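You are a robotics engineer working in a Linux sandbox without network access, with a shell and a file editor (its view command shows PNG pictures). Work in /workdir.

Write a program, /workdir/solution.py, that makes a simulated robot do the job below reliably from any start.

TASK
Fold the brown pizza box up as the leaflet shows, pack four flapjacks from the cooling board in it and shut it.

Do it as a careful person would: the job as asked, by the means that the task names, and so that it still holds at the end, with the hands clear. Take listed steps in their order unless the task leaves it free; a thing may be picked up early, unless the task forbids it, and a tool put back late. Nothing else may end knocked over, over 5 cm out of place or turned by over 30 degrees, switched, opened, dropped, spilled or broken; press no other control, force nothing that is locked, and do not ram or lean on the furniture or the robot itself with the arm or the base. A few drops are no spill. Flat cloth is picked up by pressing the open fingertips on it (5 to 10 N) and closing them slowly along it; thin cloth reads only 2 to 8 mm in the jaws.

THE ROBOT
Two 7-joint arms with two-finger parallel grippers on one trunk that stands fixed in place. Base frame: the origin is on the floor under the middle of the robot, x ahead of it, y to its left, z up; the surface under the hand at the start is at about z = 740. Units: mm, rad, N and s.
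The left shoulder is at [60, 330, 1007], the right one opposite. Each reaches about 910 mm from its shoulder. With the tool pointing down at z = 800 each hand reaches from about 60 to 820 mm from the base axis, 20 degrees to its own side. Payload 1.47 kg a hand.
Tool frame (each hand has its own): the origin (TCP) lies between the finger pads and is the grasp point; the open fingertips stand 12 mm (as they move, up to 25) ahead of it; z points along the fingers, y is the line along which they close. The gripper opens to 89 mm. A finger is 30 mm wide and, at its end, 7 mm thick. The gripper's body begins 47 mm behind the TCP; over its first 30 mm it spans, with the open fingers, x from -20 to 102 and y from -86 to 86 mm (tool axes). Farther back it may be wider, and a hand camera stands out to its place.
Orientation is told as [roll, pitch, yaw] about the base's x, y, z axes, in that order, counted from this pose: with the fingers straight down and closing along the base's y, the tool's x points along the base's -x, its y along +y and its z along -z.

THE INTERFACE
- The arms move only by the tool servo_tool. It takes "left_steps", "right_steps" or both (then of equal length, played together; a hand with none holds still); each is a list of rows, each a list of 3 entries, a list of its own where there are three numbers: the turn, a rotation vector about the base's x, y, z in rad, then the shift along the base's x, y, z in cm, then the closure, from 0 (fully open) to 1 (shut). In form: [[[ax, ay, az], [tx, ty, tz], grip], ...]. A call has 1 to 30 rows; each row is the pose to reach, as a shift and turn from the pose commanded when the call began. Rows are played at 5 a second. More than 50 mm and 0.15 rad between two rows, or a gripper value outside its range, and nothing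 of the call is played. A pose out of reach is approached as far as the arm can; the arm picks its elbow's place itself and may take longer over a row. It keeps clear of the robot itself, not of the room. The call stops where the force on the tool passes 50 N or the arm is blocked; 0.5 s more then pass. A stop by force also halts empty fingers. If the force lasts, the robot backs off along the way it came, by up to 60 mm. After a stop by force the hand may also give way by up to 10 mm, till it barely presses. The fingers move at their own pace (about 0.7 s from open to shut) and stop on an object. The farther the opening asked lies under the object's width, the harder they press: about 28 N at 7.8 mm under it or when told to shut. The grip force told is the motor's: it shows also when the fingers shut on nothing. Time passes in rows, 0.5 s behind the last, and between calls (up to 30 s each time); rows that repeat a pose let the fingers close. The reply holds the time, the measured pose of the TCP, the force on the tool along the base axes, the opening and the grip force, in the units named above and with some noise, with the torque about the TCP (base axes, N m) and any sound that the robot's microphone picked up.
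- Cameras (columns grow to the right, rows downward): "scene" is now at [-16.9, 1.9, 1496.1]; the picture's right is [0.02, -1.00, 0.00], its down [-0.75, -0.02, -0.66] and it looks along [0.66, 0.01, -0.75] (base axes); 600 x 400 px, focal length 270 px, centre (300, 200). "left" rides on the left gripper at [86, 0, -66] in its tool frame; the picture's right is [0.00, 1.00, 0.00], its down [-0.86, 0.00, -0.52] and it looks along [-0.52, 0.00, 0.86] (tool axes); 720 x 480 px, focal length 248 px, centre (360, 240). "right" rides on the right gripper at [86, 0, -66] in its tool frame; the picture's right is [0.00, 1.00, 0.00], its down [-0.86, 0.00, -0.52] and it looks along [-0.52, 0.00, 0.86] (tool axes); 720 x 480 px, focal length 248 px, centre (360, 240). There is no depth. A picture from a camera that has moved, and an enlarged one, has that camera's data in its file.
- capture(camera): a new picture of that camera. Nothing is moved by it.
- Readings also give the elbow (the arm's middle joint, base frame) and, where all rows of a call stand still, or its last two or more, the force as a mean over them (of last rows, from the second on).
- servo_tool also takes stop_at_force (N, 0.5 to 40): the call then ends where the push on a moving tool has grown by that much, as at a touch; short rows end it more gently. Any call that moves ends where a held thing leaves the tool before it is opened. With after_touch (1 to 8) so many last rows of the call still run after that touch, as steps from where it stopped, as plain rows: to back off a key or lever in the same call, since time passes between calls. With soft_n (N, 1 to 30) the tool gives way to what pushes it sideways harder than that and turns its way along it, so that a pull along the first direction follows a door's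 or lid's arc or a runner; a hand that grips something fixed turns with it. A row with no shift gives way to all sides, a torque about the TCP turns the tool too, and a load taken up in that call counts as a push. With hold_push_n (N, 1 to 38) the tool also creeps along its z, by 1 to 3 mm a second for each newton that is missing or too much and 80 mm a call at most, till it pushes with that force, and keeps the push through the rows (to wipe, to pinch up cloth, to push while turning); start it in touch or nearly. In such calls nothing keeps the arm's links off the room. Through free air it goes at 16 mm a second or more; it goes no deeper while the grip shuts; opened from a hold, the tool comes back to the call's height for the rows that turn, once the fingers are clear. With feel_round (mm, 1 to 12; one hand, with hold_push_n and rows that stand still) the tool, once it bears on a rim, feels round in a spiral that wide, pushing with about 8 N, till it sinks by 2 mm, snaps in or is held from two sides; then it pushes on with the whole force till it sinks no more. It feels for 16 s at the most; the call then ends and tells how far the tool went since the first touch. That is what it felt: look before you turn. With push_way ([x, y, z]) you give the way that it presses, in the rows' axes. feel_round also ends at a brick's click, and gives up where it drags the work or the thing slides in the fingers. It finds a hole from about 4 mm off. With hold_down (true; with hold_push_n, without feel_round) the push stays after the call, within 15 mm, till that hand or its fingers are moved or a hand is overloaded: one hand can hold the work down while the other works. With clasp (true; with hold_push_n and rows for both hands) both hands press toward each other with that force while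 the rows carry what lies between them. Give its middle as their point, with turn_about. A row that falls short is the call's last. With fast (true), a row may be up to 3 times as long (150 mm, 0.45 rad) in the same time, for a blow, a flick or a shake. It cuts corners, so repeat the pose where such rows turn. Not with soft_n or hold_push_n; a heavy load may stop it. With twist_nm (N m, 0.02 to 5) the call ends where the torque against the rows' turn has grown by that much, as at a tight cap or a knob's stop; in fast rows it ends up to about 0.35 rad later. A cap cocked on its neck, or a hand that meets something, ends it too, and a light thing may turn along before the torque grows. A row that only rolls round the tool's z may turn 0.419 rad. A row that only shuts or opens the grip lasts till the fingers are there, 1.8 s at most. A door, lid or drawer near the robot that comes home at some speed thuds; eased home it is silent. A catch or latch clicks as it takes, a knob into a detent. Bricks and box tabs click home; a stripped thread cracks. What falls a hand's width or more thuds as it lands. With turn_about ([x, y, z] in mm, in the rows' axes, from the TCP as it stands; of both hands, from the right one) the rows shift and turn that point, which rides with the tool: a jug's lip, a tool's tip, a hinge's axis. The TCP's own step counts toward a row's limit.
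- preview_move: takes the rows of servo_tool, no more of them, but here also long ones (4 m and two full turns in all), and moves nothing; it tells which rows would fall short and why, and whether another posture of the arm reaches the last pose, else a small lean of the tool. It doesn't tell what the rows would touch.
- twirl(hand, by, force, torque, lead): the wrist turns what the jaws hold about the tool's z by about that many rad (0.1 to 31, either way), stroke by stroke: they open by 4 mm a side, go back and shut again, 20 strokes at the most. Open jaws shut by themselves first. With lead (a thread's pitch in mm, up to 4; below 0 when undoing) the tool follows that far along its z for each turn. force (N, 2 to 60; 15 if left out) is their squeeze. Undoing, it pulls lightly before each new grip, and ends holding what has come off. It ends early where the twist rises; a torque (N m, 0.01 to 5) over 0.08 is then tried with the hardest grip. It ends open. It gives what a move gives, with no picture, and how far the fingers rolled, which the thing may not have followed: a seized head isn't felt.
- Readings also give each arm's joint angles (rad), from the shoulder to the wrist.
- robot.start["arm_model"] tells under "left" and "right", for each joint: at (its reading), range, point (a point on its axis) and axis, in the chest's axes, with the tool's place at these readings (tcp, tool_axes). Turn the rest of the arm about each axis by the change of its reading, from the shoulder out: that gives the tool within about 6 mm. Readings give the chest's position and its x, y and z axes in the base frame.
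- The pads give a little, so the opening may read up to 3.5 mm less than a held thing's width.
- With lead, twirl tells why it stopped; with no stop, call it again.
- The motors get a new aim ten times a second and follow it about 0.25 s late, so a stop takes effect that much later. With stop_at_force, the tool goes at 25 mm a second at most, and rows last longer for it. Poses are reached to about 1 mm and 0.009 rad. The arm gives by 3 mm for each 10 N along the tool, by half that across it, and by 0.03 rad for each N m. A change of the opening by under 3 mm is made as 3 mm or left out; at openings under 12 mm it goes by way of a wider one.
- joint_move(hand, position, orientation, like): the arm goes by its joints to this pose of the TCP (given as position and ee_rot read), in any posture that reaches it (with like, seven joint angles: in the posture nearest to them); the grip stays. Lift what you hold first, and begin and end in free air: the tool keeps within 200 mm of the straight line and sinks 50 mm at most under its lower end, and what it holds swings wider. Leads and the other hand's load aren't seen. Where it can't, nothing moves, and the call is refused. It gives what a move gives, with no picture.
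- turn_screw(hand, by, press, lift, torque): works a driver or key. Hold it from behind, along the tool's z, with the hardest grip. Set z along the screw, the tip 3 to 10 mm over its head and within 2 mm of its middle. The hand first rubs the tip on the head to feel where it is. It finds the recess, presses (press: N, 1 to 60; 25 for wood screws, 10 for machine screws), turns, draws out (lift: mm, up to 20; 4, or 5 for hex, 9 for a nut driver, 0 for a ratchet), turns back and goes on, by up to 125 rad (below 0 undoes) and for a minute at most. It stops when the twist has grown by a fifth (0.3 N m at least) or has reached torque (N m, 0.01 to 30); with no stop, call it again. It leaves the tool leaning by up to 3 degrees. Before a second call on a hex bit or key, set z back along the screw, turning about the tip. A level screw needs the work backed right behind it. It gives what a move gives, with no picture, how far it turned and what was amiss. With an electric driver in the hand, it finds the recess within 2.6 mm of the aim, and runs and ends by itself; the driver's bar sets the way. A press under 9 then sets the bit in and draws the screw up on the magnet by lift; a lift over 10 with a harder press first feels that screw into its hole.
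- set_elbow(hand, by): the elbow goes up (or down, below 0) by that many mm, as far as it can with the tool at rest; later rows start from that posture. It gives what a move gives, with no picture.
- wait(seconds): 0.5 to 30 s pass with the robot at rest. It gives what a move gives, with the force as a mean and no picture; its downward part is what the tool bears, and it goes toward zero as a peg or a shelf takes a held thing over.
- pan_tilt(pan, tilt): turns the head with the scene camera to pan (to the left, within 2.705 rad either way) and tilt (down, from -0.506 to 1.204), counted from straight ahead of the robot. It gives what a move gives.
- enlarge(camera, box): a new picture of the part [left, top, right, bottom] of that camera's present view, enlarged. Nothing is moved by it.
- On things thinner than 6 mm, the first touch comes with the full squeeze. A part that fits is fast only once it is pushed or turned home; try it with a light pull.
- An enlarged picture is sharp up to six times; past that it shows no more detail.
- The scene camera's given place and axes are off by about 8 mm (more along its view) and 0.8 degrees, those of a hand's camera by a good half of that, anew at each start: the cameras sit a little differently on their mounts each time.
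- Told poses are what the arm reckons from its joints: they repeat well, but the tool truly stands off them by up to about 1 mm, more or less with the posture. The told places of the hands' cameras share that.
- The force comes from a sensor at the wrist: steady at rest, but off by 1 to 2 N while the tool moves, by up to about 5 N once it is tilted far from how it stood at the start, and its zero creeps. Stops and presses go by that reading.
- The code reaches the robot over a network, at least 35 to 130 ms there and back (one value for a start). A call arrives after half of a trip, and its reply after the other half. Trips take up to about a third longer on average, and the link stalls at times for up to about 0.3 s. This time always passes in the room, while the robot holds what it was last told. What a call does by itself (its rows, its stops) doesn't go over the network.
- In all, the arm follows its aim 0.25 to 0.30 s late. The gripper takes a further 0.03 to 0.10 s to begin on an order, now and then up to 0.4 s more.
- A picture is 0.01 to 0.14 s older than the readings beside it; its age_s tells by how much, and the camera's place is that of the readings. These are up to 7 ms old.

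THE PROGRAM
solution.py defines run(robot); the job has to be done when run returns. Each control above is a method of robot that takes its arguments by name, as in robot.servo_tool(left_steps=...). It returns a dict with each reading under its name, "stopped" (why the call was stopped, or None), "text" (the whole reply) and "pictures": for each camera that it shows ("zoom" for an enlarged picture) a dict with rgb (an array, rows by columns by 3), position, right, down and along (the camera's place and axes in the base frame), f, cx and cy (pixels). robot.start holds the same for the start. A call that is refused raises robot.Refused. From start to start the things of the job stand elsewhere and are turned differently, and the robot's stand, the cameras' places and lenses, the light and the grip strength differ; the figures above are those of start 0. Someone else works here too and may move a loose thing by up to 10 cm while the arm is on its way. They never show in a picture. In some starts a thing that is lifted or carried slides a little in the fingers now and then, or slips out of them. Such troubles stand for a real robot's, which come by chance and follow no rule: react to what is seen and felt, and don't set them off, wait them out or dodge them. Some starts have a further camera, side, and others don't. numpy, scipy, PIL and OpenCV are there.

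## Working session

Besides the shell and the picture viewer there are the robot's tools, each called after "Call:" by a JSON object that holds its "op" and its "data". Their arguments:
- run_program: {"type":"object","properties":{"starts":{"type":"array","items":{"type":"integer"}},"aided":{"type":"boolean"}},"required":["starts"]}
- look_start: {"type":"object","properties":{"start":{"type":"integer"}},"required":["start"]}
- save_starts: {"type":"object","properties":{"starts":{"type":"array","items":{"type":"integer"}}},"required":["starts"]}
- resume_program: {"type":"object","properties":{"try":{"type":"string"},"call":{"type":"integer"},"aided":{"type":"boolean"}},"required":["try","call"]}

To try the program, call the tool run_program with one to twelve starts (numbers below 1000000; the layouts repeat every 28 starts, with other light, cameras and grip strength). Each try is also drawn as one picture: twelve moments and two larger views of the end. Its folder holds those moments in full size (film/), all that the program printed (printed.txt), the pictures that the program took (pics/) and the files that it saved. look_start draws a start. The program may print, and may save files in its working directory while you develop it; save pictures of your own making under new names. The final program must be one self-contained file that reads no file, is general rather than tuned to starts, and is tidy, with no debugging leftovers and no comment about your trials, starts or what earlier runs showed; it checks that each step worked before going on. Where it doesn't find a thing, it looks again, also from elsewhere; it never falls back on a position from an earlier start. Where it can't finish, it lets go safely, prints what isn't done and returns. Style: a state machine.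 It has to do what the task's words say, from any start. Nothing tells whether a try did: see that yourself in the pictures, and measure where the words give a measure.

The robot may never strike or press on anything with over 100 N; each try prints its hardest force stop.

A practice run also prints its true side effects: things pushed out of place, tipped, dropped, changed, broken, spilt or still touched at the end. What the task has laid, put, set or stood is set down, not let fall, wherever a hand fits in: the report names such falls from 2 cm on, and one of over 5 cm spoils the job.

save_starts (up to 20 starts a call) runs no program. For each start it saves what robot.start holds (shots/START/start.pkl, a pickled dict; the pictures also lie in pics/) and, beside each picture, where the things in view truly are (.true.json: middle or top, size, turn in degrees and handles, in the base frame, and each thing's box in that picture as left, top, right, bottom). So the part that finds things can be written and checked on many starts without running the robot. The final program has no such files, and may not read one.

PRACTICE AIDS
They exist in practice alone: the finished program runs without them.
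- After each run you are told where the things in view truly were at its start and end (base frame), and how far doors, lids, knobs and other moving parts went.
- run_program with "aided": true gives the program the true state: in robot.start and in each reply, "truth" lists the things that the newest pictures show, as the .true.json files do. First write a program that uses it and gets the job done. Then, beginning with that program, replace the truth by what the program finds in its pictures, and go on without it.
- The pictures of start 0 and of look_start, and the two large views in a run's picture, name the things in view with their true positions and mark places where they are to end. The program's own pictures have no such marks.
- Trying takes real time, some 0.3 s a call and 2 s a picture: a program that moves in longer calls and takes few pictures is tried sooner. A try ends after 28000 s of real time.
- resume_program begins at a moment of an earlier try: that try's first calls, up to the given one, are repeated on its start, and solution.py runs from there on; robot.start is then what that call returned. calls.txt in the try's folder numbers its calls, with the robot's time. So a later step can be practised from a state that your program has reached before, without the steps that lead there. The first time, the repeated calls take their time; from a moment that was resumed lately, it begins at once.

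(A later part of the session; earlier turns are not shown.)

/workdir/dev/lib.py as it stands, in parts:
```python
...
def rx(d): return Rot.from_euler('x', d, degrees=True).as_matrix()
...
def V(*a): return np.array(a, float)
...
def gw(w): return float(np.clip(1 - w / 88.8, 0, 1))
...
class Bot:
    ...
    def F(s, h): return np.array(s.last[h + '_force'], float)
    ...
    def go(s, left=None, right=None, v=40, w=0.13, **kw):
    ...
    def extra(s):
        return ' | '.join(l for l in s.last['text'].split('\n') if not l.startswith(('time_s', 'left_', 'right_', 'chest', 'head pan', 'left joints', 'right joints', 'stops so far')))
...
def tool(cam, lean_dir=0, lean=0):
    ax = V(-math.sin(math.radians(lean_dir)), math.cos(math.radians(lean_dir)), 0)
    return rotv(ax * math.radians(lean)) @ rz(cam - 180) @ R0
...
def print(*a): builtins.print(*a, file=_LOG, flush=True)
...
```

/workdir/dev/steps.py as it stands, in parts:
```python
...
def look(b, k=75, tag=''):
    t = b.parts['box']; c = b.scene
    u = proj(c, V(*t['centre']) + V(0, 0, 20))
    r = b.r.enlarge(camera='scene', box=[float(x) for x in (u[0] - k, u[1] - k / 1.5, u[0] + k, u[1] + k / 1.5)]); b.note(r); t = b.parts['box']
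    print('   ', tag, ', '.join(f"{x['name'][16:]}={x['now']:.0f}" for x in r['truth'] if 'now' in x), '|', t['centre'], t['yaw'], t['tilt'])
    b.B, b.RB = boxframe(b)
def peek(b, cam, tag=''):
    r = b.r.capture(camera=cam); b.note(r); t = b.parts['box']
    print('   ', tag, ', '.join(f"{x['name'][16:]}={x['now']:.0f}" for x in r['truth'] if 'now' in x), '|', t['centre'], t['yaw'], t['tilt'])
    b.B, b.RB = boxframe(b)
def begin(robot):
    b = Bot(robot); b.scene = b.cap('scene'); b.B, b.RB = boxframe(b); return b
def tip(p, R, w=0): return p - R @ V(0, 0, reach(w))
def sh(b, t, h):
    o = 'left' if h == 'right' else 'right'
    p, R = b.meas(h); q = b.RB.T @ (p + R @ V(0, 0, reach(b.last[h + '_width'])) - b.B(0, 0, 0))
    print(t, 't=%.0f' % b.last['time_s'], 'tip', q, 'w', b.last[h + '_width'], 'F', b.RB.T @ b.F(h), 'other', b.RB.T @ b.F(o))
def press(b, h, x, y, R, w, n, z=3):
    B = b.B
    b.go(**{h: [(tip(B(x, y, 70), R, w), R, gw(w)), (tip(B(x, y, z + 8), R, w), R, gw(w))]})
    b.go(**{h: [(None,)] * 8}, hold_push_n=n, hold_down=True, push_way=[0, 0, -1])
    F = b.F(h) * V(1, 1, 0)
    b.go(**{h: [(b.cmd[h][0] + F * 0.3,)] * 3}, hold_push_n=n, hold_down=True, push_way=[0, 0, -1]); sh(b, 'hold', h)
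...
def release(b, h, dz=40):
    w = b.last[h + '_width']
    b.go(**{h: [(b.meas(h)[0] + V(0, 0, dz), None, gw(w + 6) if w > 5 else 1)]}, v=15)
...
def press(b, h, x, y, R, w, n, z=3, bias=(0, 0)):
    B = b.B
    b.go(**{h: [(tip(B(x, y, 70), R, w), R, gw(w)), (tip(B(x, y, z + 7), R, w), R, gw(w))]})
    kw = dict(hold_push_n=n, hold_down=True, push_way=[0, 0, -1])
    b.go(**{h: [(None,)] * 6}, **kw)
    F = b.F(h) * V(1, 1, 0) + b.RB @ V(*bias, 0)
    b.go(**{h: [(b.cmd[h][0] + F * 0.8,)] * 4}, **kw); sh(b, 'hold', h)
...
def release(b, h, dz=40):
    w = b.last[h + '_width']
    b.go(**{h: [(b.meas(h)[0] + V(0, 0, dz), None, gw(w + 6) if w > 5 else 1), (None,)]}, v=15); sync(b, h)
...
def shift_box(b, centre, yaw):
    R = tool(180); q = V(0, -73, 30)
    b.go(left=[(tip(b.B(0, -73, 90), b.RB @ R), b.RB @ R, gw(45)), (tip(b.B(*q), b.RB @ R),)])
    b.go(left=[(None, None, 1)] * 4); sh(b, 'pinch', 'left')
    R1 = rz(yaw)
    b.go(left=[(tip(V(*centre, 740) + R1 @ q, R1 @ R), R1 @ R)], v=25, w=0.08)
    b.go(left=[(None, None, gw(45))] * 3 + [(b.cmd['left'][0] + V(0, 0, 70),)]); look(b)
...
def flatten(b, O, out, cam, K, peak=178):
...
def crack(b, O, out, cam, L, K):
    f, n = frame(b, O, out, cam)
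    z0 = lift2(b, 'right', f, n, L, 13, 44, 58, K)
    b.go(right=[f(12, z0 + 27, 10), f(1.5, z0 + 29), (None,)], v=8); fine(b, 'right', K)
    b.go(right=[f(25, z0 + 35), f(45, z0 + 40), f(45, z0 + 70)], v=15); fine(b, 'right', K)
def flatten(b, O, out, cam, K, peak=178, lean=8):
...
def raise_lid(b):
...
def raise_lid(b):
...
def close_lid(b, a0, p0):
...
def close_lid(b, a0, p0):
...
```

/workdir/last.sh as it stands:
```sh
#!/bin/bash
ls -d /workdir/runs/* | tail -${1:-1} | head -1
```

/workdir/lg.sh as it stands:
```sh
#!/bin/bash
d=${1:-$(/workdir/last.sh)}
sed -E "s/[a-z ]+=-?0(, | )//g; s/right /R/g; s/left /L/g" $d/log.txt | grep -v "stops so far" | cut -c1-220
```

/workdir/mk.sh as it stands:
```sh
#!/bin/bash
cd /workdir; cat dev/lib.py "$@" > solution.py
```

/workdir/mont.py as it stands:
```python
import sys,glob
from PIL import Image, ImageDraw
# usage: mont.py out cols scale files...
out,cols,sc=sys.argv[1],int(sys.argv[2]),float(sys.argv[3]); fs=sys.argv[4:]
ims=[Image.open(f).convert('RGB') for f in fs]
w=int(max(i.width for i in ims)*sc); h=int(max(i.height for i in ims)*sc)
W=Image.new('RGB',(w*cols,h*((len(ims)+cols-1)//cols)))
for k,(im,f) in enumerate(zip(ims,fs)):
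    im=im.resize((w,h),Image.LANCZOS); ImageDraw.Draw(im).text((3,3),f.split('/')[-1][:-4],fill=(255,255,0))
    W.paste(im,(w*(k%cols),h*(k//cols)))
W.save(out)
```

Call:
{"op": "resume_program", "data": {"try": "042_start6", "call": 173, "aided": true}}

```text
start 6: the program ran to its end; ended at 403 s after 76 calls; force stops 1, the hardest at 50 N; side effects: none; picture: runs/054_start6/film.png
truly, at the start (base frame, mm): brown pizza box middle [524.0, -147.0, 741.0], turned -168.0 degrees; flapjack middle [707.0, 121.0, 759.0], turned -85.0 degrees; brown pizza box inside top [524.0, -149.0, 743.0], turned -168.0 degrees; flapjack middle [553.0, 125.0, 759.0], turned -89.0 degrees; flapjack middle [630.0, 147.0, 759.0], turned -95.0 degrees; flapjack middle [784.0, 143.0, 759.0], turned -93.0 degrees; brown pizza box right side middle [421.0, -168.0, 741.0], turned to -0.0 degrees (shut 90.0, open 0.0); brown pizza box right front ear middle [400.0, -68.0, 741.0], turned to -0.0 degrees (shut 90.0, open 0.0); brown pizza box right back ear middle [441.0, -266.0, 741.0], turned to 0.0 degrees (shut 90.0, open 0.0); brown pizza box front wall middle [504.0, -48.0, 741.0], turned to -0.0 degrees (shut 90.0, open 0.0); brown pizza box wall top middle [498.0, -21.0, 741.0], turned to -0.0 degrees (shut 90.0, open 0.0); brown pizza box back wall middle [544.0, -246.0, 741.0], turned to -0.0 degrees (shut 90.0, open 0.0); brown pizza box inner wall middle [493.0, 5.0, 741.0], turned to 0.0 degrees (shut 90.0, open 0.0); brown pizza box left side middle [628.0, -126.0, 741.0], turned to -0.0 degrees (shut 90.0, open 0.0); brown pizza box left front ear middle [607.0, -25.0, 741.0], turned to -0.0 degrees (shut 90.0, open 0.0); brown pizza box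 right lid wing middle [471.0, -361.0, 741.0], turned to 0.0 degrees (shut 90.0, open 0.0)
truly, at the end (base frame, mm): brown pizza box middle [518.0, -21.0, 741.0], turned -179.0 degrees; flapjack middle [707.0, 121.0, 759.0], turned -85.0 degrees; brown pizza box inside top [518.0, -23.0, 743.0], turned -179.0 degrees; flapjack middle [553.0, 125.0, 759.0], turned -89.0 degrees; flapjack middle [630.0, 147.0, 759.0], turned -95.0 degrees; flapjack middle [784.0, 143.0, 759.0], turned -93.0 degrees; brown pizza box wall top middle [518.0, 53.0, 790.0], turned to 82.8 degrees (shut 90.0, open 0.0); brown pizza box front wall middle [518.0, 56.0, 766.0], turned to 89.4 degrees (shut 90.0, open 0.0); brown pizza box inner wall middle [518.0, 49.0, 767.0], turned to 96.3 degrees (shut 90.0, open 0.0); brown pizza box left front ear middle [570.0, 53.0, 766.0], turned to 89.6 degrees (shut 90.0, open 0.0); brown pizza box right side middle [436.0, -22.0, 766.0], turned to 88.8 degrees (shut 90.0, open 0.0); brown pizza box left side middle [600.0, -20.0, 766.0], turned to 88.8 degrees (shut 90.0, open 0.0); brown pizza box right back ear middle [464.0, -99.0, 766.0], turned to 81.5 degrees (shut 90.0, open 0.0); brown pizza box left back ear middle [574.0, -98.0, 766.0], turned to 80.0 degrees (shut 90.0, open 0.0); brown pizza box back wall middle [519.0, -121.0, 745.0], turned to 9.5 degrees (shut 90.0, open 0.0); cooling board middle [668.0, 134.0, 745.0], turned -91.0 degrees
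truly, parts that move: brown pizza box right side turns from 90 (shut) to 0 (open) degrees: -0 at the start, -0 to 89 on the way, 88.8 at the end; brown pizza box right front ear turns from 90 (shut) to 0 (open) degrees: -0 at the start, -0 to 89.6 on the way, 89.6 at the end; brown pizza box right back ear turns from 90 (shut) to 0 (open) degrees: 0 at the start, 0 to 83.4 on the way, 81.5 at the end; brown pizza box front wall turns from 90 (shut) to 0 (open) degrees: -0 at the start, -0 to 89.5 on the way, 89.4 at the end; brown pizza box wall top turns from 90 (shut) to 0 (open) degrees: -0 at the start, -0 to 85.2 on the way, 82.8 at the end; brown pizza box back wall turns from 90 (shut) to 0 (open) degrees: -0 at the start, -0.1 to 33.2 on the way, 9.5 at the end; brown pizza box inner wall turns from 90 (shut) to 0 (open) degrees: 0 at the start, 0 to 96.4 on the way, 96.3 at the end; brown pizza box left side turns from 90 (shut) to 0 (open) degrees: -0 at the start, -0 to 89 on the way, 88.8 at the end
```

```bash
cd /workdir; ./lg.sh | cut -c1-190; tail -1 $(./last.sh)/calls.txt
```

```text
hold t=284 tip [ -1.1 154.6   7.7] w 52.7 F [ 3.3 -0.5 29. ] other [-0.1  0.4 -0.2]
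Lback ear=80, Rback ear=81, Llid wing=41, Rlid wing=39,Lside=89, Rside=89, inner wall=94, wall top=85, front wall=89 | [520.0, -32.0, 742.0] -178.0 0
over t=294 tip [-16.3 221.7  27.6] w 88.7 F [-1.8  0.9  3.8] other [ 3.9 -1.2 30.2]
       {'lid': 0.1, 'back wall': -0.1, 'Llid wing': 125.1} [520.0, -32.0, 742.0] -178.0
       {'back wall': -0.1, 'lid': 0.1, 'Llid wing': 72.3} [520.0, -32.0, 742.0] -178.0
over t=308 tip [ 14.1 221.6  26.9] w 88.7 F [1.  0.8 4.2] other [ 3.9 -1.3 30.2]
       {'lid': 0.1, 'back wall': -0.1, 'Rlid wing': 127.3} [520.0, -32.0, 742.0] -178.0
       {'back wall': -0.1, 'lid': 0.1, 'Rlid wing': 73.8} [520.0, -32.0, 742.0] -178.0
sync L[ -5.4   7.6 -26.4]
Rlid wing=74,Rback ear=81, Lback ear=80, Llid wing=72,Rside=89, Lside=89, inner wall=94, wall top=85, front wall=89 | [516.0, -26.0, 742.0] -178.0 0
hold t=321 tip [ 16.3 173.7   8.7] w 0.0 F [ 1.4 -2.3 35.5] other [0.  0.6 0. ]
Rlid wing=74, Rback ear=81, Lback ear=80, Llid wing=72,Rside=89, Lside=89, inner wall=94, wall top=85, front wall=89 | [519.0, -30.0, 742.0] -177.0 0
preload u=29.4 F=11.5 t=327 tip [-25.9 262.7   3.4] w 89.1 F [-0.9 12.   0. ] other [ 2.3 -3.3 37. ]
first t=330 tip [-26.4 255.   23.7] w 89.1 F [ 1.8 15.3  6.1] other [ 2.  -3.4 36.8]
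       {'lid flap': 35.0, 'lid': 0.1, 'back wall': -0.1} [519.0, -30.0, 742.0] -177.0
set t=332 tip [-24.6 268.6   4.5] w 88.4 F [-0.3  0.3  0.3] other [ 2.1 -3.1 36.8]
       {'lid flap': 13.4, 'lid': 0.1, 'back wall': -0.1} [519.0, -30.0, 742.0] -177.0
top t=334 tip [-26.1 245.4  39.2] w 88.7 F [-1.6  4.7  1.1] other [ 2.1 -3.1 36.9]
       {'lid': 0.1, 'lid flap': 57.7, 'back wall': -0.1} [519.0, -30.0, 742.0] -177.0
       {'lid': 0.1, 'lid flap': 85.6, 'back wall': -0.1} [519.0, -30.0, 742.0] -177.0
       {'lid': 0.1, 'back wall': -0.1, 'lid flap': 42.3} [519.0, -30.0, 742.0] -177.0
over t=350 tip [ -0.5 221.6  19.6] w 45.2 F [0.6 1.  2.9] other [ 2.  -3.  36.7]
       {'lid flap': 144.8, 'lid': 0.1, 'back wall': -0.1} [519.0, -30.0, 742.0] -177.0
       {'lid': 0.1, 'back wall': -0.1, 'lid flap': 84.5} [519.0, -30.0, 742.0] -177.0
sync L[ -8.9   7.  -32.9]
lid flap=84, Rlid wing=74,Rback ear=81, Lback ear=80, Llid wing=72, Rside=89, Lside=89, inner wall=94, wall top=85, front wall=89 | [514.0, -24.0, 742.0] -178.0 0
hold t=363 tip [-31.7 -19.2   8.5] w 0.0 F [ 1.1 -0.5 20.6] other [-0.2  0.3  0.2]
     inner wall=94, front wall=89, wall top=85, Lside=89, lid flap=84, Lback ear=80, Rside=89,Rback ear=81,Llid wing=72, Rlid wing=74 | [516.0, -24.0, 741.0] -178.0 0
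pinch t=371 tip [ 76.3 190.9  17.3] w 2.7 F [ 0.3 -0.1  0.4] other [ 0.7 -0.4 20.3]
  stopped: stopped in row 13 (Lhand): the force on the tool passed its limit at 50 N (the readings are from after the stop); the commanded pose is now the measured one
62 t=374 tip [ 75.3 154.8  83.8] w 3.1 F [-0.8 -0.1 -0.7] other [1.5 0.2 4.1]
stopped in row 13 (Lhand): the force on the tool passed its limit at 50 N (the readings are from after the stop); the commanded pose is now the measured one
     Rlid wing=89, inner wall=95, front wall=89, wall top=84, Lside=89, lid=7, lid flap=84, Lback ear=83, Rside=89, Rback ear=83, back wall=33, Llid wing=72 | [519.0, -23.0, 742.0] -178.0 1
     inner wall=95, front wall=89, wall top=84, Lside=89, Lback ear=80, Rside=89, Rback ear=82, back wall=7, Rlid wing=74, lid flap=84, lid=-2 | [519.0, -21.0, 741.0] -179.0 0
     wall top=84, inner wall=95, front wall=89, Lside=89, Lback ear=80, Rside=89, Rlid wing=74, Rback ear=82, back wall=7, lid flap=84, lid=-2 | [519.0, -21.0, 741.0] -179.0 0
hold t=386 tip [ -0.1 -72.7  29.4] w 9.5 F [ 0.8 -0.2 -0.5] other [-0.7  0.   0. ]
     wall top=84, inner wall=96, front wall=90, Lside=89, Rside=89, Rlid wing=74, Rback ear=82, Lback ear=80, lid flap=84, lid=-2, back wall=8 | [518.0, -21.0, 742.0] -179.0 0
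up t=396 tip [  1.   30.2 159.5] w 0.0 F [-1.9 -0.5  0.4] other [ 0.6 -0.6 -0.6]

     wall top=84, inner wall=96, front wall=90, Lside=89, Rside=89, Rback ear=82, Lback ear=80, back wall=9, lid=-1, Rlid wing=74, Llid wing=72 | [518.0, -21.0, 742.0] -179.0 0
     wall top=83, front wall=89, inner wall=96, Lside=89, Rside=89, Rback ear=82, Lback ear=80, back wall=10, lid=-1 | [518.0, -21.0, 741.0] -179.0 0
55 t=401 tip [  0.5  -9.6 119.3] w 0.0 F [-1.3 -0.1  0.2] other [ 0.7  0.5 -0.4]

     wall top=83, front wall=89, inner wall=96, Lside=89, Rside=89, Rback ear=82, Lback ear=80, back wall=10, lid=-1 | [518.0, -21.0, 741.0] -179.0 0
     wall top=83, front wall=89, inner wall=96, Rside=89, Lside=89, Rback ear=82, Lback ear=80, back wall=10, lid=-1 | [518.0, -21.0, 741.0] -179.0 0
249 402.6 s enlarge
```

```bash
cd /workdir; awk '$2>362 && $2<380' runs/054_start6/calls.txt; cat runs/054_start6/printed.txt | tail -5; ls runs/054_start6/pics | tail -40 | tr '\n' ' '
```

```text
226 363.1 s servo_tool
227 363.2 s enlarge
228 365.5 s servo_tool
229 367.8 s servo_tool
230 369.4 s servo_tool
231 371.2 s servo_tool
232 374.4 s servo_tool
233 374.6 s enlarge
234 378.0 s servo_tool
235 378.1 s enlarge
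236 379.9 s servo_tool
230_right.json 230_right.png 232_zoom.json 232_zoom.png 237_right.json 237_right.png 243_right.json 243_right.png 245_right.json 245_right.png 247_right.json 247_right.png 249_right.json 249_right.png 251_right.json 251_right.png 258_right.json 258_right.png 260_right.json 260_right.png 262_zoom.json 262_zoom.png 267_zoom.json 267_zoom.png 274_zoom.json 274_zoom.png 276_zoom.json 276_zoom.png 278_zoom.json 278_zoom.png 281_zoom.json 281_zoom.png 285_zoom.json 285_zoom.png 287_zoom.json 287_zoom.png 289_zoom.json 289_zoom.png 291_zoom.json 291_zoom.png 
```

```bash
cd /workdir; cat > dev/e19.py <<'E'
def run(robot):
    b = begin(robot)
    b.cmd['right'][2] = 1; b.cmd['left'][2] = 1
    B, RB = b.B, b.RB
    R = tool(-90, 90, 45); O = V(0, 76.5, 1.5); q = V(75.5, 190, 18)
    def f(a, w, back=0):
        Q = rx(a); R1 = RB @ Q @ R; return tip(B(*(O + Q @ (q - O))), R1) - R1[:, 2] * back, R1, gw(w)
    for a in range(10, 63, 6):
        b.go(right=[f(a, 0)], v=15, w=0.08); sh(b, a, 'right'); print(b.last['left_elbow'], b.last['right_elbow'], b.last['right_joint angles'], b.last['left_position'], b.extra())
    look(b)
    b.go(right=[(None,)] * 15)
    b.go(right=[f(a, 0) for a in (50, 35)] + [f(35, 30)] * 3 + [f(35, 30, 70)], v=20, w=0.1); look(b)
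    release(b, 'left', 70); look(b)
    g = close_lid(b, 22)
    R = b.RB @ tool(180, -90, 55)
    b.go(left=[(tip(b.B(0, -100, 70), R), R, 1)], w=0.14); look(b)
E
./mk.sh dev/steps.py dev/e19.py
```

```text
(no output)
```

Call:
{"op": "resume_program", "data": {"try": "054_start6", "call": 231, "aided": true}}

```text
start 6: the program ran to its end; ended at 414 s after 28 calls; force stops 0; side effects: bake box lid is still touched; picture: runs/055_start6/film.png
truly, at the start (base frame, mm): brown pizza box middle [524.0, -147.0, 741.0], turned -168.0 degrees; flapjack middle [707.0, 121.0, 759.0], turned -85.0 degrees; brown pizza box inside top [524.0, -149.0, 743.0], turned -168.0 degrees; flapjack middle [553.0, 125.0, 759.0], turned -89.0 degrees; flapjack middle [630.0, 147.0, 759.0], turned -95.0 degrees; flapjack middle [784.0, 143.0, 759.0], turned -93.0 degrees; brown pizza box right side middle [421.0, -168.0, 741.0], turned to -0.0 degrees (shut 90.0, open 0.0); brown pizza box right front ear middle [400.0, -68.0, 741.0], turned to -0.0 degrees (shut 90.0, open 0.0); brown pizza box right back ear middle [441.0, -266.0, 741.0], turned to 0.0 degrees (shut 90.0, open 0.0); brown pizza box front wall middle [504.0, -48.0, 741.0], turned to -0.0 degrees (shut 90.0, open 0.0); brown pizza box wall top middle [498.0, -21.0, 741.0], turned to -0.0 degrees (shut 90.0, open 0.0); brown pizza box back wall middle [544.0, -246.0, 741.0], turned to -0.0 degrees (shut 90.0, open 0.0); brown pizza box inner wall middle [493.0, 5.0, 741.0], turned to 0.0 degrees (shut 90.0, open 0.0); brown pizza box left side middle [628.0, -126.0, 741.0], turned to -0.0 degrees (shut 90.0, open 0.0); brown pizza box left front ear middle [607.0, -25.0, 741.0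], turned to -0.0 degrees (shut 90.0, open 0.0); brown pizza box right lid wing middle [471.0, -361.0, 741.0], turned to 0.0 degrees (shut 90.0, open 0.0)
truly, at the end (base frame, mm): brown pizza box middle [522.0, -2.0, 741.0], turned -177.0 degrees; flapjack middle [708.0, 126.0, 759.0], turned -87.0 degrees; flapjack middle [554.0, 134.0, 759.0], turned -90.0 degrees; flapjack middle [632.0, 154.0, 759.0], turned -97.0 degrees; flapjack middle [786.0, 146.0, 759.0], turned -95.0 degrees; brown pizza box lid flap middle [520.0, 35.0, 884.0], turned to 81.4 degrees (shut 90.0, open 0.0); brown pizza box wall top middle [518.0, 71.0, 790.0], turned to 82.1 degrees (shut 90.0, open 0.0); brown pizza box lid middle [523.0, -29.0, 842.0], turned to 41.9 degrees (shut 90.0, open 0.0); brown pizza box front wall middle [518.0, 74.0, 766.0], turned to 89.8 degrees (shut 90.0, open 0.0); brown pizza box inner wall middle [518.0, 67.0, 767.0], turned to 97.0 degrees (shut 90.0, open 0.0); brown pizza box left lid wing middle [605.0, -11.0, 833.0], turned to 71.9 degrees (shut 90.0, open 0.0); brown pizza box right lid wing middle [440.0, -19.0, 833.0], turned to 73.1 degrees (shut 90.0, open 0.0); brown pizza box back wall middle [525.0, -78.0, 766.0], turned to 90.8 degrees (shut 90.0, open 0.0); brown pizza box right side middle [440.0, -6.0, 766.0], turned to 88.7 degrees (shut 90.0, open 0.0); brown pizza box left back ear middle [580.0, -70.0, 766.0], turned to 95.7 degrees (shut 90.0, open 0.0); brown pizza box right back ear middle [470.0, -75.0, 766.0], turned to 95.8 degrees (shut 90.0, open 0.0)
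truly, parts that move: brown pizza box right side turns from 90 (shut) to 0 (open) degrees: -0 at the start, -0 to 89 on the way, 88.7 at the end; brown pizza box right front ear turns from 90 (shut) to 0 (open) degrees: -0 at the start, -0 to -0 on the way, -0 at the end; brown pizza box right back ear turns from 90 (shut) to 0 (open) degrees: 0 at the start, 0 to 95.8 on the way, 95.8 at the end; brown pizza box front wall turns from 90 (shut) to 0 (open) degrees: -0 at the start, -0 to 90.5 on the way, 89.8 at the end; brown pizza box wall top turns from 90 (shut) to 0 (open) degrees: -0 at the start, -0 to 85.2 on the way, 82.1 at the end; brown pizza box back wall turns from 90 (shut) to 0 (open) degrees: -0 at the start, -0.1 to 90.8 on the way, 90.8 at the end; brown pizza box inner wall turns from 90 (shut) to 0 (open) degrees: 0 at the start, 0 to 97 on the way, 97 at the end; brown pizza box left side turns from 90 (shut) to 0 (open) degrees: -0 at the start, -0 to 89 on the way, 88.9 at the end
```

```bash
cd /workdir; ./lg.sh | cut -c1-190; tail -1 $(./last.sh)/calls.txt
```

```text
10 t=373 tip [ 74.9 185.8  37.2] w 3.1 F [-1.  -0.6 -2.6] other [ 0.1  0.1 20. ]
[255.8, 278.1, 1224.9] [125.9, -612.0, 1075.0] [-1.52, 1.309, 1.408, 2.445, -1.009, 0.853, -0.974] [544.6, 6.5, 770.7] 
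16 t=374 tip [ 75.  181.5  48.2] w 2.7 F [-0.9  1.9 -2.8] other [ 0.1  0.3 19.5]
[255.8, 278.1, 1224.9] [137.8, -601.1, 1102.9] [-1.475, 1.218, 1.471, 2.45, -1.014, 0.878, -0.881] [544.6, 6.5, 770.7] 
22 t=375 tip [ 75.4 176.   58.5] w 2.7 F [-0.3  1.3 -3.5] other [ 0.7 -0.  19.9]
[255.8, 278.1, 1224.9] [149.9, -586.1, 1128.9] [-1.426, 1.134, 1.529, 2.447, -1.012, 0.913, -0.794] [544.6, 6.6, 770.7] 
28 t=376 tip [ 75.1 169.7  67.9] w 3.1 F [ 1.3  3.1 -4.1] other [ 0.7 -0.2 20.2]
[255.9, 277.0, 1224.9] [165.0, -568.0, 1153.0] [-1.36, 1.052, 1.583, 2.428, -1.014, 0.97, -0.7] [544.6, 6.6, 770.9] 
34 t=377 tip [ 75.  161.5  78.1] w 2.7 F [ 1.8  2.4 -2. ] other [ 0.1 -0.  19.7]
[256.0, 277.9, 1225.0] [177.9, -546.9, 1174.0] [-1.286, 0.974, 1.62, 2.395, -0.988, 1.028, -0.635] [544.7, 6.6, 770.7] 
40 t=378 tip [ 75.1 153.3  86.3] w 2.7 F [ 1.1  2.  -3.1] other [ 0.   0.  19.8]
[256.0, 277.9, 1225.0] [188.9, -523.1, 1193.1] [-1.208, 0.894, 1.641, 2.361, -0.972, 1.084, -0.574] [544.7, 6.6, 770.7] 
46 t=379 tip [ 75.2 143.3  94.1] w 2.7 F [ 2.7  2.5 -1.9] other [ 0.4  0.4 20.7]
[256.2, 277.8, 1223.9] [202.8, -492.9, 1210.9] [-1.096, 0.81, 1.635, 2.304, -0.939, 1.157, -0.518] [544.7, 6.7, 770.7] 
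52 t=380 tip [ 75.2 133.9 100.4] w 2.7 F [ 2.4  1.8 -2.2] other [-0.  -0.1 19.9]
[256.0, 277.0, 1225.1] [213.0, -464.0, 1224.9] [-0.981, 0.74, 1.606, 2.248, -0.916, 1.222, -0.476] [544.7, 6.7, 770.7] 
58 t=381 tip [ 74.9 123.5 105.8] w 2.7 F [ 2.7  1.8 -3. ] other [ 0.   0.  20.1]
[256.0, 277.0, 1225.1] [224.1, -430.9, 1234.0] [-0.826, 0.679, 1.536, 2.171, -0.888, 1.307, -0.44] [544.8, 6.6, 770.7] 
     Rlid wing=90, inner wall=94, front wall=89, wall top=85, Lside=89, lid=1, lid flap=84, Lback ear=87, Rback ear=87, Rside=89, back wall=58, Llid wing=72 | [517.0, -25.0, 741.0] -178.0 0
     inner wall=94, front wall=89, wall top=85, Lside=89, Rlid wing=74, Lback ear=80, Rside=89, lid flap=84, back wall=22, Rback ear=82,| [517.0, -25.0, 741.0] -177.0 0
sync L[ -5.5   3.  -14.9]
     wall top=85, inner wall=94, front wall=89, Lside=89, Rlid wing=74, Lback ear=80, Rside=89, lid flap=84, lid=-1, Rback ear=82, back wall=22 | [514.0, -23.0, 741.0] -177.0 0
hold t=396 tip [  0.3 -72.9  29.7] w 9.5 F [0.8 0.1 0.2] other [-0.8 -0.2  0.1]
     wall top=85, inner wall=96, front wall=90, Rlid wing=74, Lside=89, Rside=89, lid flap=84, lid=-1, Rback ear=82, Lback ear=80, back wall=22 | [514.0, -23.0, 742.0] -177.0 0
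up t=407 tip [ -1.   28.5 160.2] w 0.0 F [-2.4  0.6  0.8] other [ 1.4 -1.4  1.2]

     wall top=84, inner wall=96, front wall=90, lid flap=84, lid=24, Rlid wing=74, Llid wing=72, Lside=89, Rside=89, back wall=90, Lback ear=90, Rback ear=90 | [514.0, -22.0, 742.0] -177.0 0
     wall top=82, front wall=90, inner wall=97, lid flap=81, lid=20, Rlid wing=74, Llid wing=72, Rside=89, Lside=89, back wall=90 | [517.0, -13.0, 741.0] -178.0 0
55 t=412 tip [ -3.2  -5.7 136.6] w 0.0 F [ 8.7 19.  31.7] other [ 1.6 -9.3 20.1]

     wall top=82, front wall=90, inner wall=97, lid flap=81, lid=42, Llid wing=72, Rlid wing=73, Rside=89, Lside=89, back wall=91 | [519.0, -11.0, 743.0] -177.0 1
     lid flap=81, wall top=82, lid=42, front wall=90, inner wall=97, Llid wing=72, Rlid wing=73, back wall=91, Rside=89, Lback ear=96 | [522.0, -2.0, 741.0] -177.0 0
259 414.1 s enlarge
```

```bash
cd /workdir; ls runs/055_start6/pics/*.png | tail -3; python3 mont.py pics/m.png 2 1.0 $(ls runs/055_start6/pics/*zoom.png | tail -4)
```

```text
runs/055_start6/pics/298_zoom.png
runs/055_start6/pics/300_zoom.png
runs/055_start6/pics/302_zoom.png
```

View /workdir/pics/m.png

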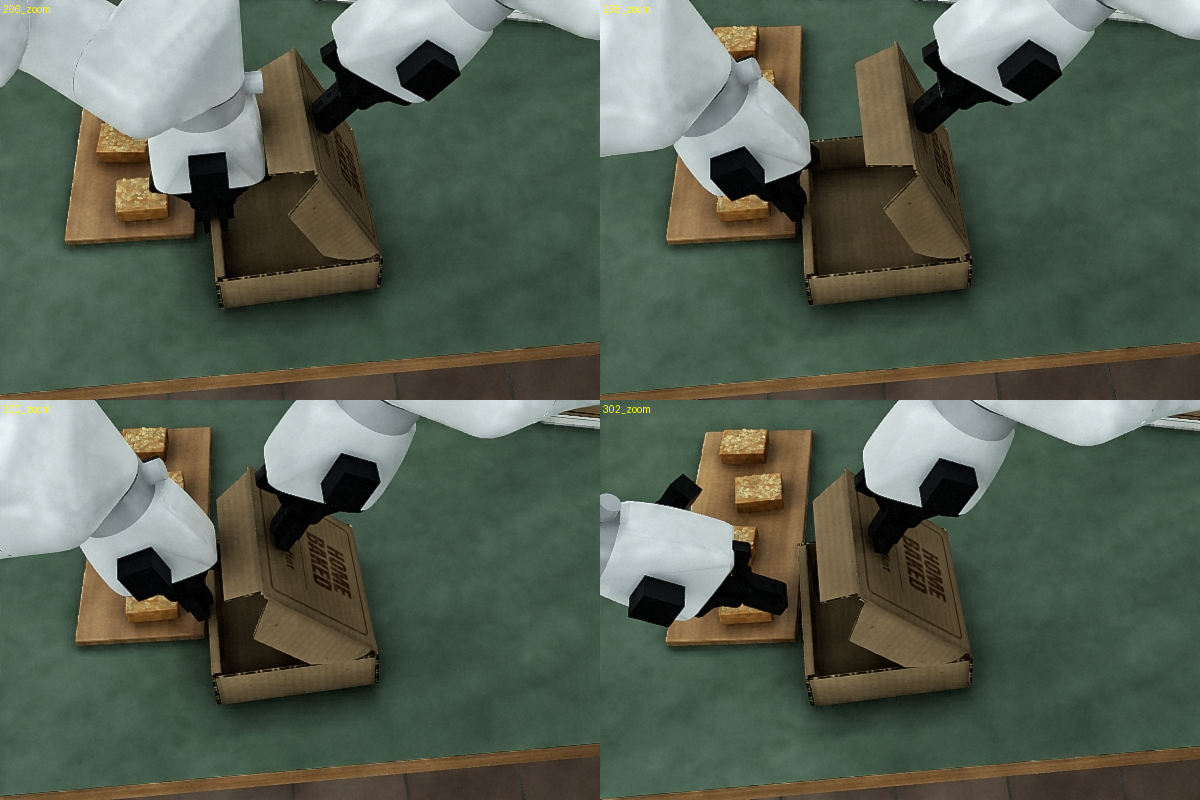

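```bash
cd /workdir
cat >> dev/steps.py <<'E'
def jacks(b):
    r = b.r.capture(camera='left')
    return [t for t in r['truth'] if t['name'] == 'flapjack']
def pack(b, t, x, y):
    c = V(*t['centre']); az = t['yaw'] % 180 - 180
    az = az if az < -20 else az + 180
    R = tool(az)
    b.go(left=[(c + V(0, 0, 120), R, gw(58))], w=0.14); b.go(left=[(c + V(0, 0, 17), R, gw(58))], v=20)
    for w in (48, 44, 41, 38, 35):
        b.go(left=[(None, None, gw(w))] * 2); print(w, b.last['left_width'], b.last['left_grip_force'], b.F('left'))
        if b.last['left_grip_force'] > 2: break
    b.carry = True
    b.go(left=[(c + V(0, 0, 110),)] + [(None,)] * 3, v=20); print('up', b.last['left_width'], b.last['left_grip_force'], b.F('left'), b.extra())
    R = b.RB @ tool(-90)
    b.go(left=[(b.B(x, y, 120), R)], w=0.1)
    b.go(left=[(b.B(x, y, 3 + 9 + 17 + 1), R), (None,)], v=15); print('down', b.last['left_width'], b.last['left_grip_force'], b.F('left'), b.extra())
    b.carry = False
    b.go(left=[(None, None, gw(48))] * 2 + [(b.B(x, y, 120),)], v=20); print(b.extra())
E
cat > dev/e18.py <<'E'
def run(robot):
    b = begin(robot)
    Rl = b.RB @ tool(-90, -90, 20)
    press(b, 'left', 0, 152, Rl, 50, 30); peek(b, 'right')
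    flatten(b, (-77.3, 222), 180, 90, ('left lid wing', 'lid', 'back wall'), 180)
    flatten(b, (77.3, 222), 0, 90, ('right lid wing', 'lid', 'back wall'), 180)
    release(b, 'left', 60); look(b)
    b.go(right=[(b.B(0, 330, 160), b.RB @ tool(180), 0)])
    press(b, 'left', 20, 170, b.RB @ tool(-90, -90, 25), 0, 37, bias=(0, 4)); peek(b, 'right')
    K = ('lid flap', 'lid', 'back wall')
    crack(b, (-25, 267.7), 90, 180, 39.8, K)
    flatten(b, (0, 267.7), 90, 180, K, 125, w=45)
    release(b, 'left', 60); look(b)
    shift_box2(b)
    b.go(left=[(b.B(0, -20, 150), b.RB @ tool(-90, -90, 25), 1)], w=0.14)
    press(b, 'left', -30, -20, b.RB @ tool(-90, -90, 25), 0, 20); look(b)
    b.go(right=[(b.B(60, 280, 150), b.RB @ tool(-130))], w=0.14)
    raise_lid(b)
    release(b, 'left', 70); look(b)
    b.go(right=[(b.B(60, 300, 250), b.RB @ tool(180), 0)], w=0.14)
    b.go(left=[(V(640, 135, 1000), tool(-90), 0)])
    T = sorted(jacks(b), key=lambda t: t['centre'][0]); print(T)
    for t, (x, y) in zip(T, ((31, 30), (-31, 30), (31, -26))):
        pack(b, t, x, y); look(b)
def shift_box2(b):
    b.go(left=[(b.B(0, 0, 150), b.RB @ tool(180))], w=0.14)
    shift_box(b, (520, -80), 180)
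E
./mk.sh dev/steps.py dev/e18.py
```

```text
(no output)
```

Call:
{"op": "resume_program", "data": {"try": "042_start6", "call": 173, "aided": true}}

```text
start 6: the program ran to its end; ended at 403 s after 73 calls; force stops 0; side effects: none; picture: runs/056_start6/film.png
truly, at the start (base frame, mm): brown pizza box middle [524.0, -147.0, 741.0], turned -168.0 degrees; flapjack middle [707.0, 121.0, 759.0], turned -85.0 degrees; brown pizza box inside top [524.0, -149.0, 743.0], turned -168.0 degrees; flapjack middle [553.0, 125.0, 759.0], turned -89.0 degrees; flapjack middle [630.0, 147.0, 759.0], turned -95.0 degrees; flapjack middle [784.0, 143.0, 759.0], turned -93.0 degrees; brown pizza box right side middle [421.0, -168.0, 741.0], turned to -0.0 degrees (shut 90.0, open 0.0); brown pizza box right front ear middle [400.0, -68.0, 741.0], turned to -0.0 degrees (shut 90.0, open 0.0); brown pizza box right back ear middle [441.0, -266.0, 741.0], turned to 0.0 degrees (shut 90.0, open 0.0); brown pizza box front wall middle [504.0, -48.0, 741.0], turned to -0.0 degrees (shut 90.0, open 0.0); brown pizza box wall top middle [498.0, -21.0, 741.0], turned to -0.0 degrees (shut 90.0, open 0.0); brown pizza box back wall middle [544.0, -246.0, 741.0], turned to -0.0 degrees (shut 90.0, open 0.0); brown pizza box inner wall middle [493.0, 5.0, 741.0], turned to 0.0 degrees (shut 90.0, open 0.0); brown pizza box left side middle [628.0, -126.0, 741.0], turned to -0.0 degrees (shut 90.0, open 0.0); brown pizza box left front ear middle [607.0, -25.0, 741.0], turned to -0.0 degrees (shut 90.0, open 0.0); brown pizza box right lid wing middle [471.0, -361.0, 741.0], turned to 0.0 degrees (shut 90.0, open 0.0)
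truly, at the end (base frame, mm): brown pizza box middle [519.0, -79.0, 741.0], turned -179.0 degrees; flapjack middle [707.0, 121.0, 759.0], turned -85.0 degrees; brown pizza box inside top [519.0, -81.0, 743.0], turned -179.0 degrees; flapjack middle [553.0, 125.0, 759.0], turned -89.0 degrees; flapjack middle [630.0, 147.0, 759.0], turned -95.0 degrees; brown pizza box wall top middle [518.0, -5.0, 790.0], turned to 83.3 degrees (shut 90.0, open 0.0); brown pizza box lid flap middle [522.0, -331.0, 834.0], turned to 70.1 degrees (shut 90.0, open 0.0); brown pizza box front wall middle [518.0, -2.0, 766.0], turned to 89.4 degrees (shut 90.0, open 0.0); brown pizza box inner wall middle [518.0, -9.0, 767.0], turned to 95.8 degrees (shut 90.0, open 0.0); brown pizza box left side middle [601.0, -78.0, 766.0], turned to 88.7 degrees (shut 90.0, open 0.0); cooling board middle [668.0, 134.0, 745.0], turned -91.0 degrees; brown pizza box right front ear middle [465.0, -6.0, 766.0], turned to 89.7 degrees (shut 90.0, open 0.0); brown pizza box right lid wing middle [444.0, -263.0, 805.0], turned to 90.0 degrees (shut 90.0, open 0.0); brown pizza box lid middle [521.0, -266.0, 787.0], turned to -0.7 degrees (shut 90.0, open 0.0); brown pizza box left lid wing middle [595.0, -261.0, 805.0], turned to 99.6 degrees (shut 90.0, open 0.0); brown pizza box right side middle [437.0, -80.0, 766.0], turned to 88.8 degrees (shut 90.0, open 0.0)
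truly, parts that move: brown pizza box right side turns from 90 (shut) to 0 (open) degrees: -0 at the start, -0 to 89 on the way, 88.8 at the end; brown pizza box right front ear turns from 90 (shut) to 0 (open) degrees: -0 at the start, -0 to 89.7 on the way, 89.7 at the end; brown pizza box right back ear turns from 90 (shut) to 0 (open) degrees: 0 at the start, 0 to 87 on the way, 81.6 at the end; brown pizza box front wall turns from 90 (shut) to 0 (open) degrees: -0 at the start, -0 to 89.5 on the way, 89.4 at the end; brown pizza box wall top turns from 90 (shut) to 0 (open) degrees: -0 at the start, -0 to 85.2 on the way, 83.3 at the end; brown pizza box back wall turns from 90 (shut) to 0 (open) degrees: -0 at the start, -0.1 to 60.2 on the way, 22.9 at the end; brown pizza box inner wall turns from 90 (shut) to 0 (open) degrees: 0 at the start, 0 to 95.8 on the way, 95.8 at the end; brown pizza box left side turns from 90 (shut) to 0 (open) degrees: -0 at the start, -0 to 89 on the way, 88.7 at the end
```

```bash
cd /workdir; ./lg.sh | cut -c1-190 | grep -v "^preload\|^first\|^set\|^top"; tail -1 $(./last.sh)/calls.txt
```

```text
hold t=284 tip [ -1.3 154.7   7.7] w 52.7 F [ 3.7 -0.8 29.1] other [-0.1  0.5 -0.1]
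Lback ear=80, Rback ear=81, Llid wing=41, Rlid wing=39,Lside=89, Rside=89, inner wall=94, wall top=85, front wall=89 | [520.0, -32.0, 742.0] -178.0 0
over t=294 tip [ -7.1 221.8   7.4] w 89.8 F [-0.7 -0.1  3.2] other [ 3.4 -0.5 28.9]
       {'lid': 0.1, 'back wall': -0.1, 'Llid wing': 170.0} [520.0, -32.0, 742.0] -178.0
       {'back wall': -0.1, 'lid': 0.1, 'Llid wing': 99.7} [520.0, -32.0, 742.0] -178.0
over t=309 tip [  5.3 222.1   7.5] w 89.8 F [-0.1  0.4  3.6] other [ 3.4 -0.6 28.9]
       {'lid': 0.1, 'back wall': -0.1, 'Rlid wing': 171.3} [520.0, -32.0, 742.0] -178.0
       {'back wall': -0.1, 'lid': 0.1, 'Rlid wing': 100.7} [520.0, -32.0, 742.0] -178.0
sync L[ -5.6   7.7 -26.4]
Rlid wing=101,Rback ear=81, Lback ear=80, Llid wing=100,Rside=89, Lside=89, inner wall=94, wall top=85, front wall=89 | [517.0, -26.0, 742.0] -178.0 0
hold t=322 tip [ 15.9 174.4   8.7] w 0.0 F [ 2.1 -4.3 35.9] other [-0.3  0.3 -0.1]
Rlid wing=101,Rback ear=81, Llid wing=100, Lback ear=80,Rside=89, Lside=89, inner wall=94, wall top=85, front wall=89 | [521.0, -30.0, 742.0] -178.0 0
       {'lid flap': 35.2, 'lid': 0.1, 'back wall': -0.1} [521.0, -30.0, 742.0] -178.0
       {'lid flap': 13.6, 'lid': 0.1, 'back wall': -0.1} [521.0, -30.0, 742.0] -178.0
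       {'lid flap': 58.9, 'lid': 0.1, 'back wall': -0.1} [521.0, -30.0, 742.0] -178.0
       {'lid': 0.1, 'lid flap': 86.9, 'back wall': -0.1} [521.0, -30.0, 742.0] -178.0
       {'lid': 0.1, 'back wall': -0.1, 'lid flap': 43.0} [521.0, -30.0, 742.0] -178.0
over t=352 tip [  0.1 230.3  27.1] w 45.9 F [0.5 3.2 0.5] other [ 2.4 -3.4 36.7]
       {'lid flap': 121.5, 'lid': 0.1, 'back wall': -0.1} [521.0, -30.0, 742.0] -178.0
       {'lid': 0.1, 'back wall': -0.1, 'lid flap': 70.2} [521.0, -30.0, 742.0] -178.0
sync L[ -9.1   7.2 -32.8]
Rlid wing=101, lid flap=70,Rback ear=81, Llid wing=100, Lback ear=80, Rside=89, Lside=89, inner wall=94, wall top=85, front wall=89 | [516.0, -24.0, 742.0] -178.0 0
pinch t=364 tip [  0.4 -72.2  30.3] w 9.5 F [ 0.4 -0.  -0.2] other [-0.3  0.2  0.1]
     wall top=84, lid flap=70, inner wall=96, front wall=89,Llid wing=100, Rfront ear=90, Rlid wing=101, Lside=89, Rside=89 | [520.0, -80.0, 742.0] -180.0 0
hold t=375 tip [-31.7 -18.    8.5] w 0.0 F [ 1.1  1.5 20.9] other [-0.5  0.1  0. ]
     inner wall=96, front wall=89, wall top=84, Lside=89, lid flap=70,Llid wing=100, Lback ear=80, Rside=89, Rlid wing=101, Rback ear=81 | [522.0, -82.0, 741.0] -180.0 0
pinch t=383 tip [ 75.8 189.8  18.1] w 2.7 F [-2.5 -0.7  0.7] other [ 0.4  1.7 19.5]
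62 t=391 tip [ 75.8 115.7 108.4] w 2.7 F [ 1.6  0.8 -3.8] other [ 0.5  0.7 19.9]

     Rlid wing=90, inner wall=96, front wall=89, wall top=83, Lside=89, lid=2, lid flap=70, Lback ear=87, Rback ear=87, Rside=89, back wall=60 | [522.0, -81.0, 741.0] -180.0 0
     inner wall=96, front wall=89, wall top=83, Lside=89, Rlid wing=90, Lback ear=80, Rside=89, lid flap=70, back wall=23, Rback ear=82,| [523.0, -81.0, 741.0] -180.0 0
sync L[ -5.6   4.7 -15.9]
     wall top=83, inner wall=96, front wall=89, Lside=89, Rlid wing=90, Lback ear=80, Rside=89, lid flap=70, lid=-1, Rback ear=82, back wall=23 | [519.0, -79.0, 741.0] -179.0 0
  off L[597.9  53.5 922.2] [ 640.  135. 1000.] Lhand out of reach, approached as far as the arm can: row 15 (row 15: joint 7 at its end (1 is at the shoulder); short by 12.0 mm and 0.14 rad)
246 403.4 s servo_tool
```

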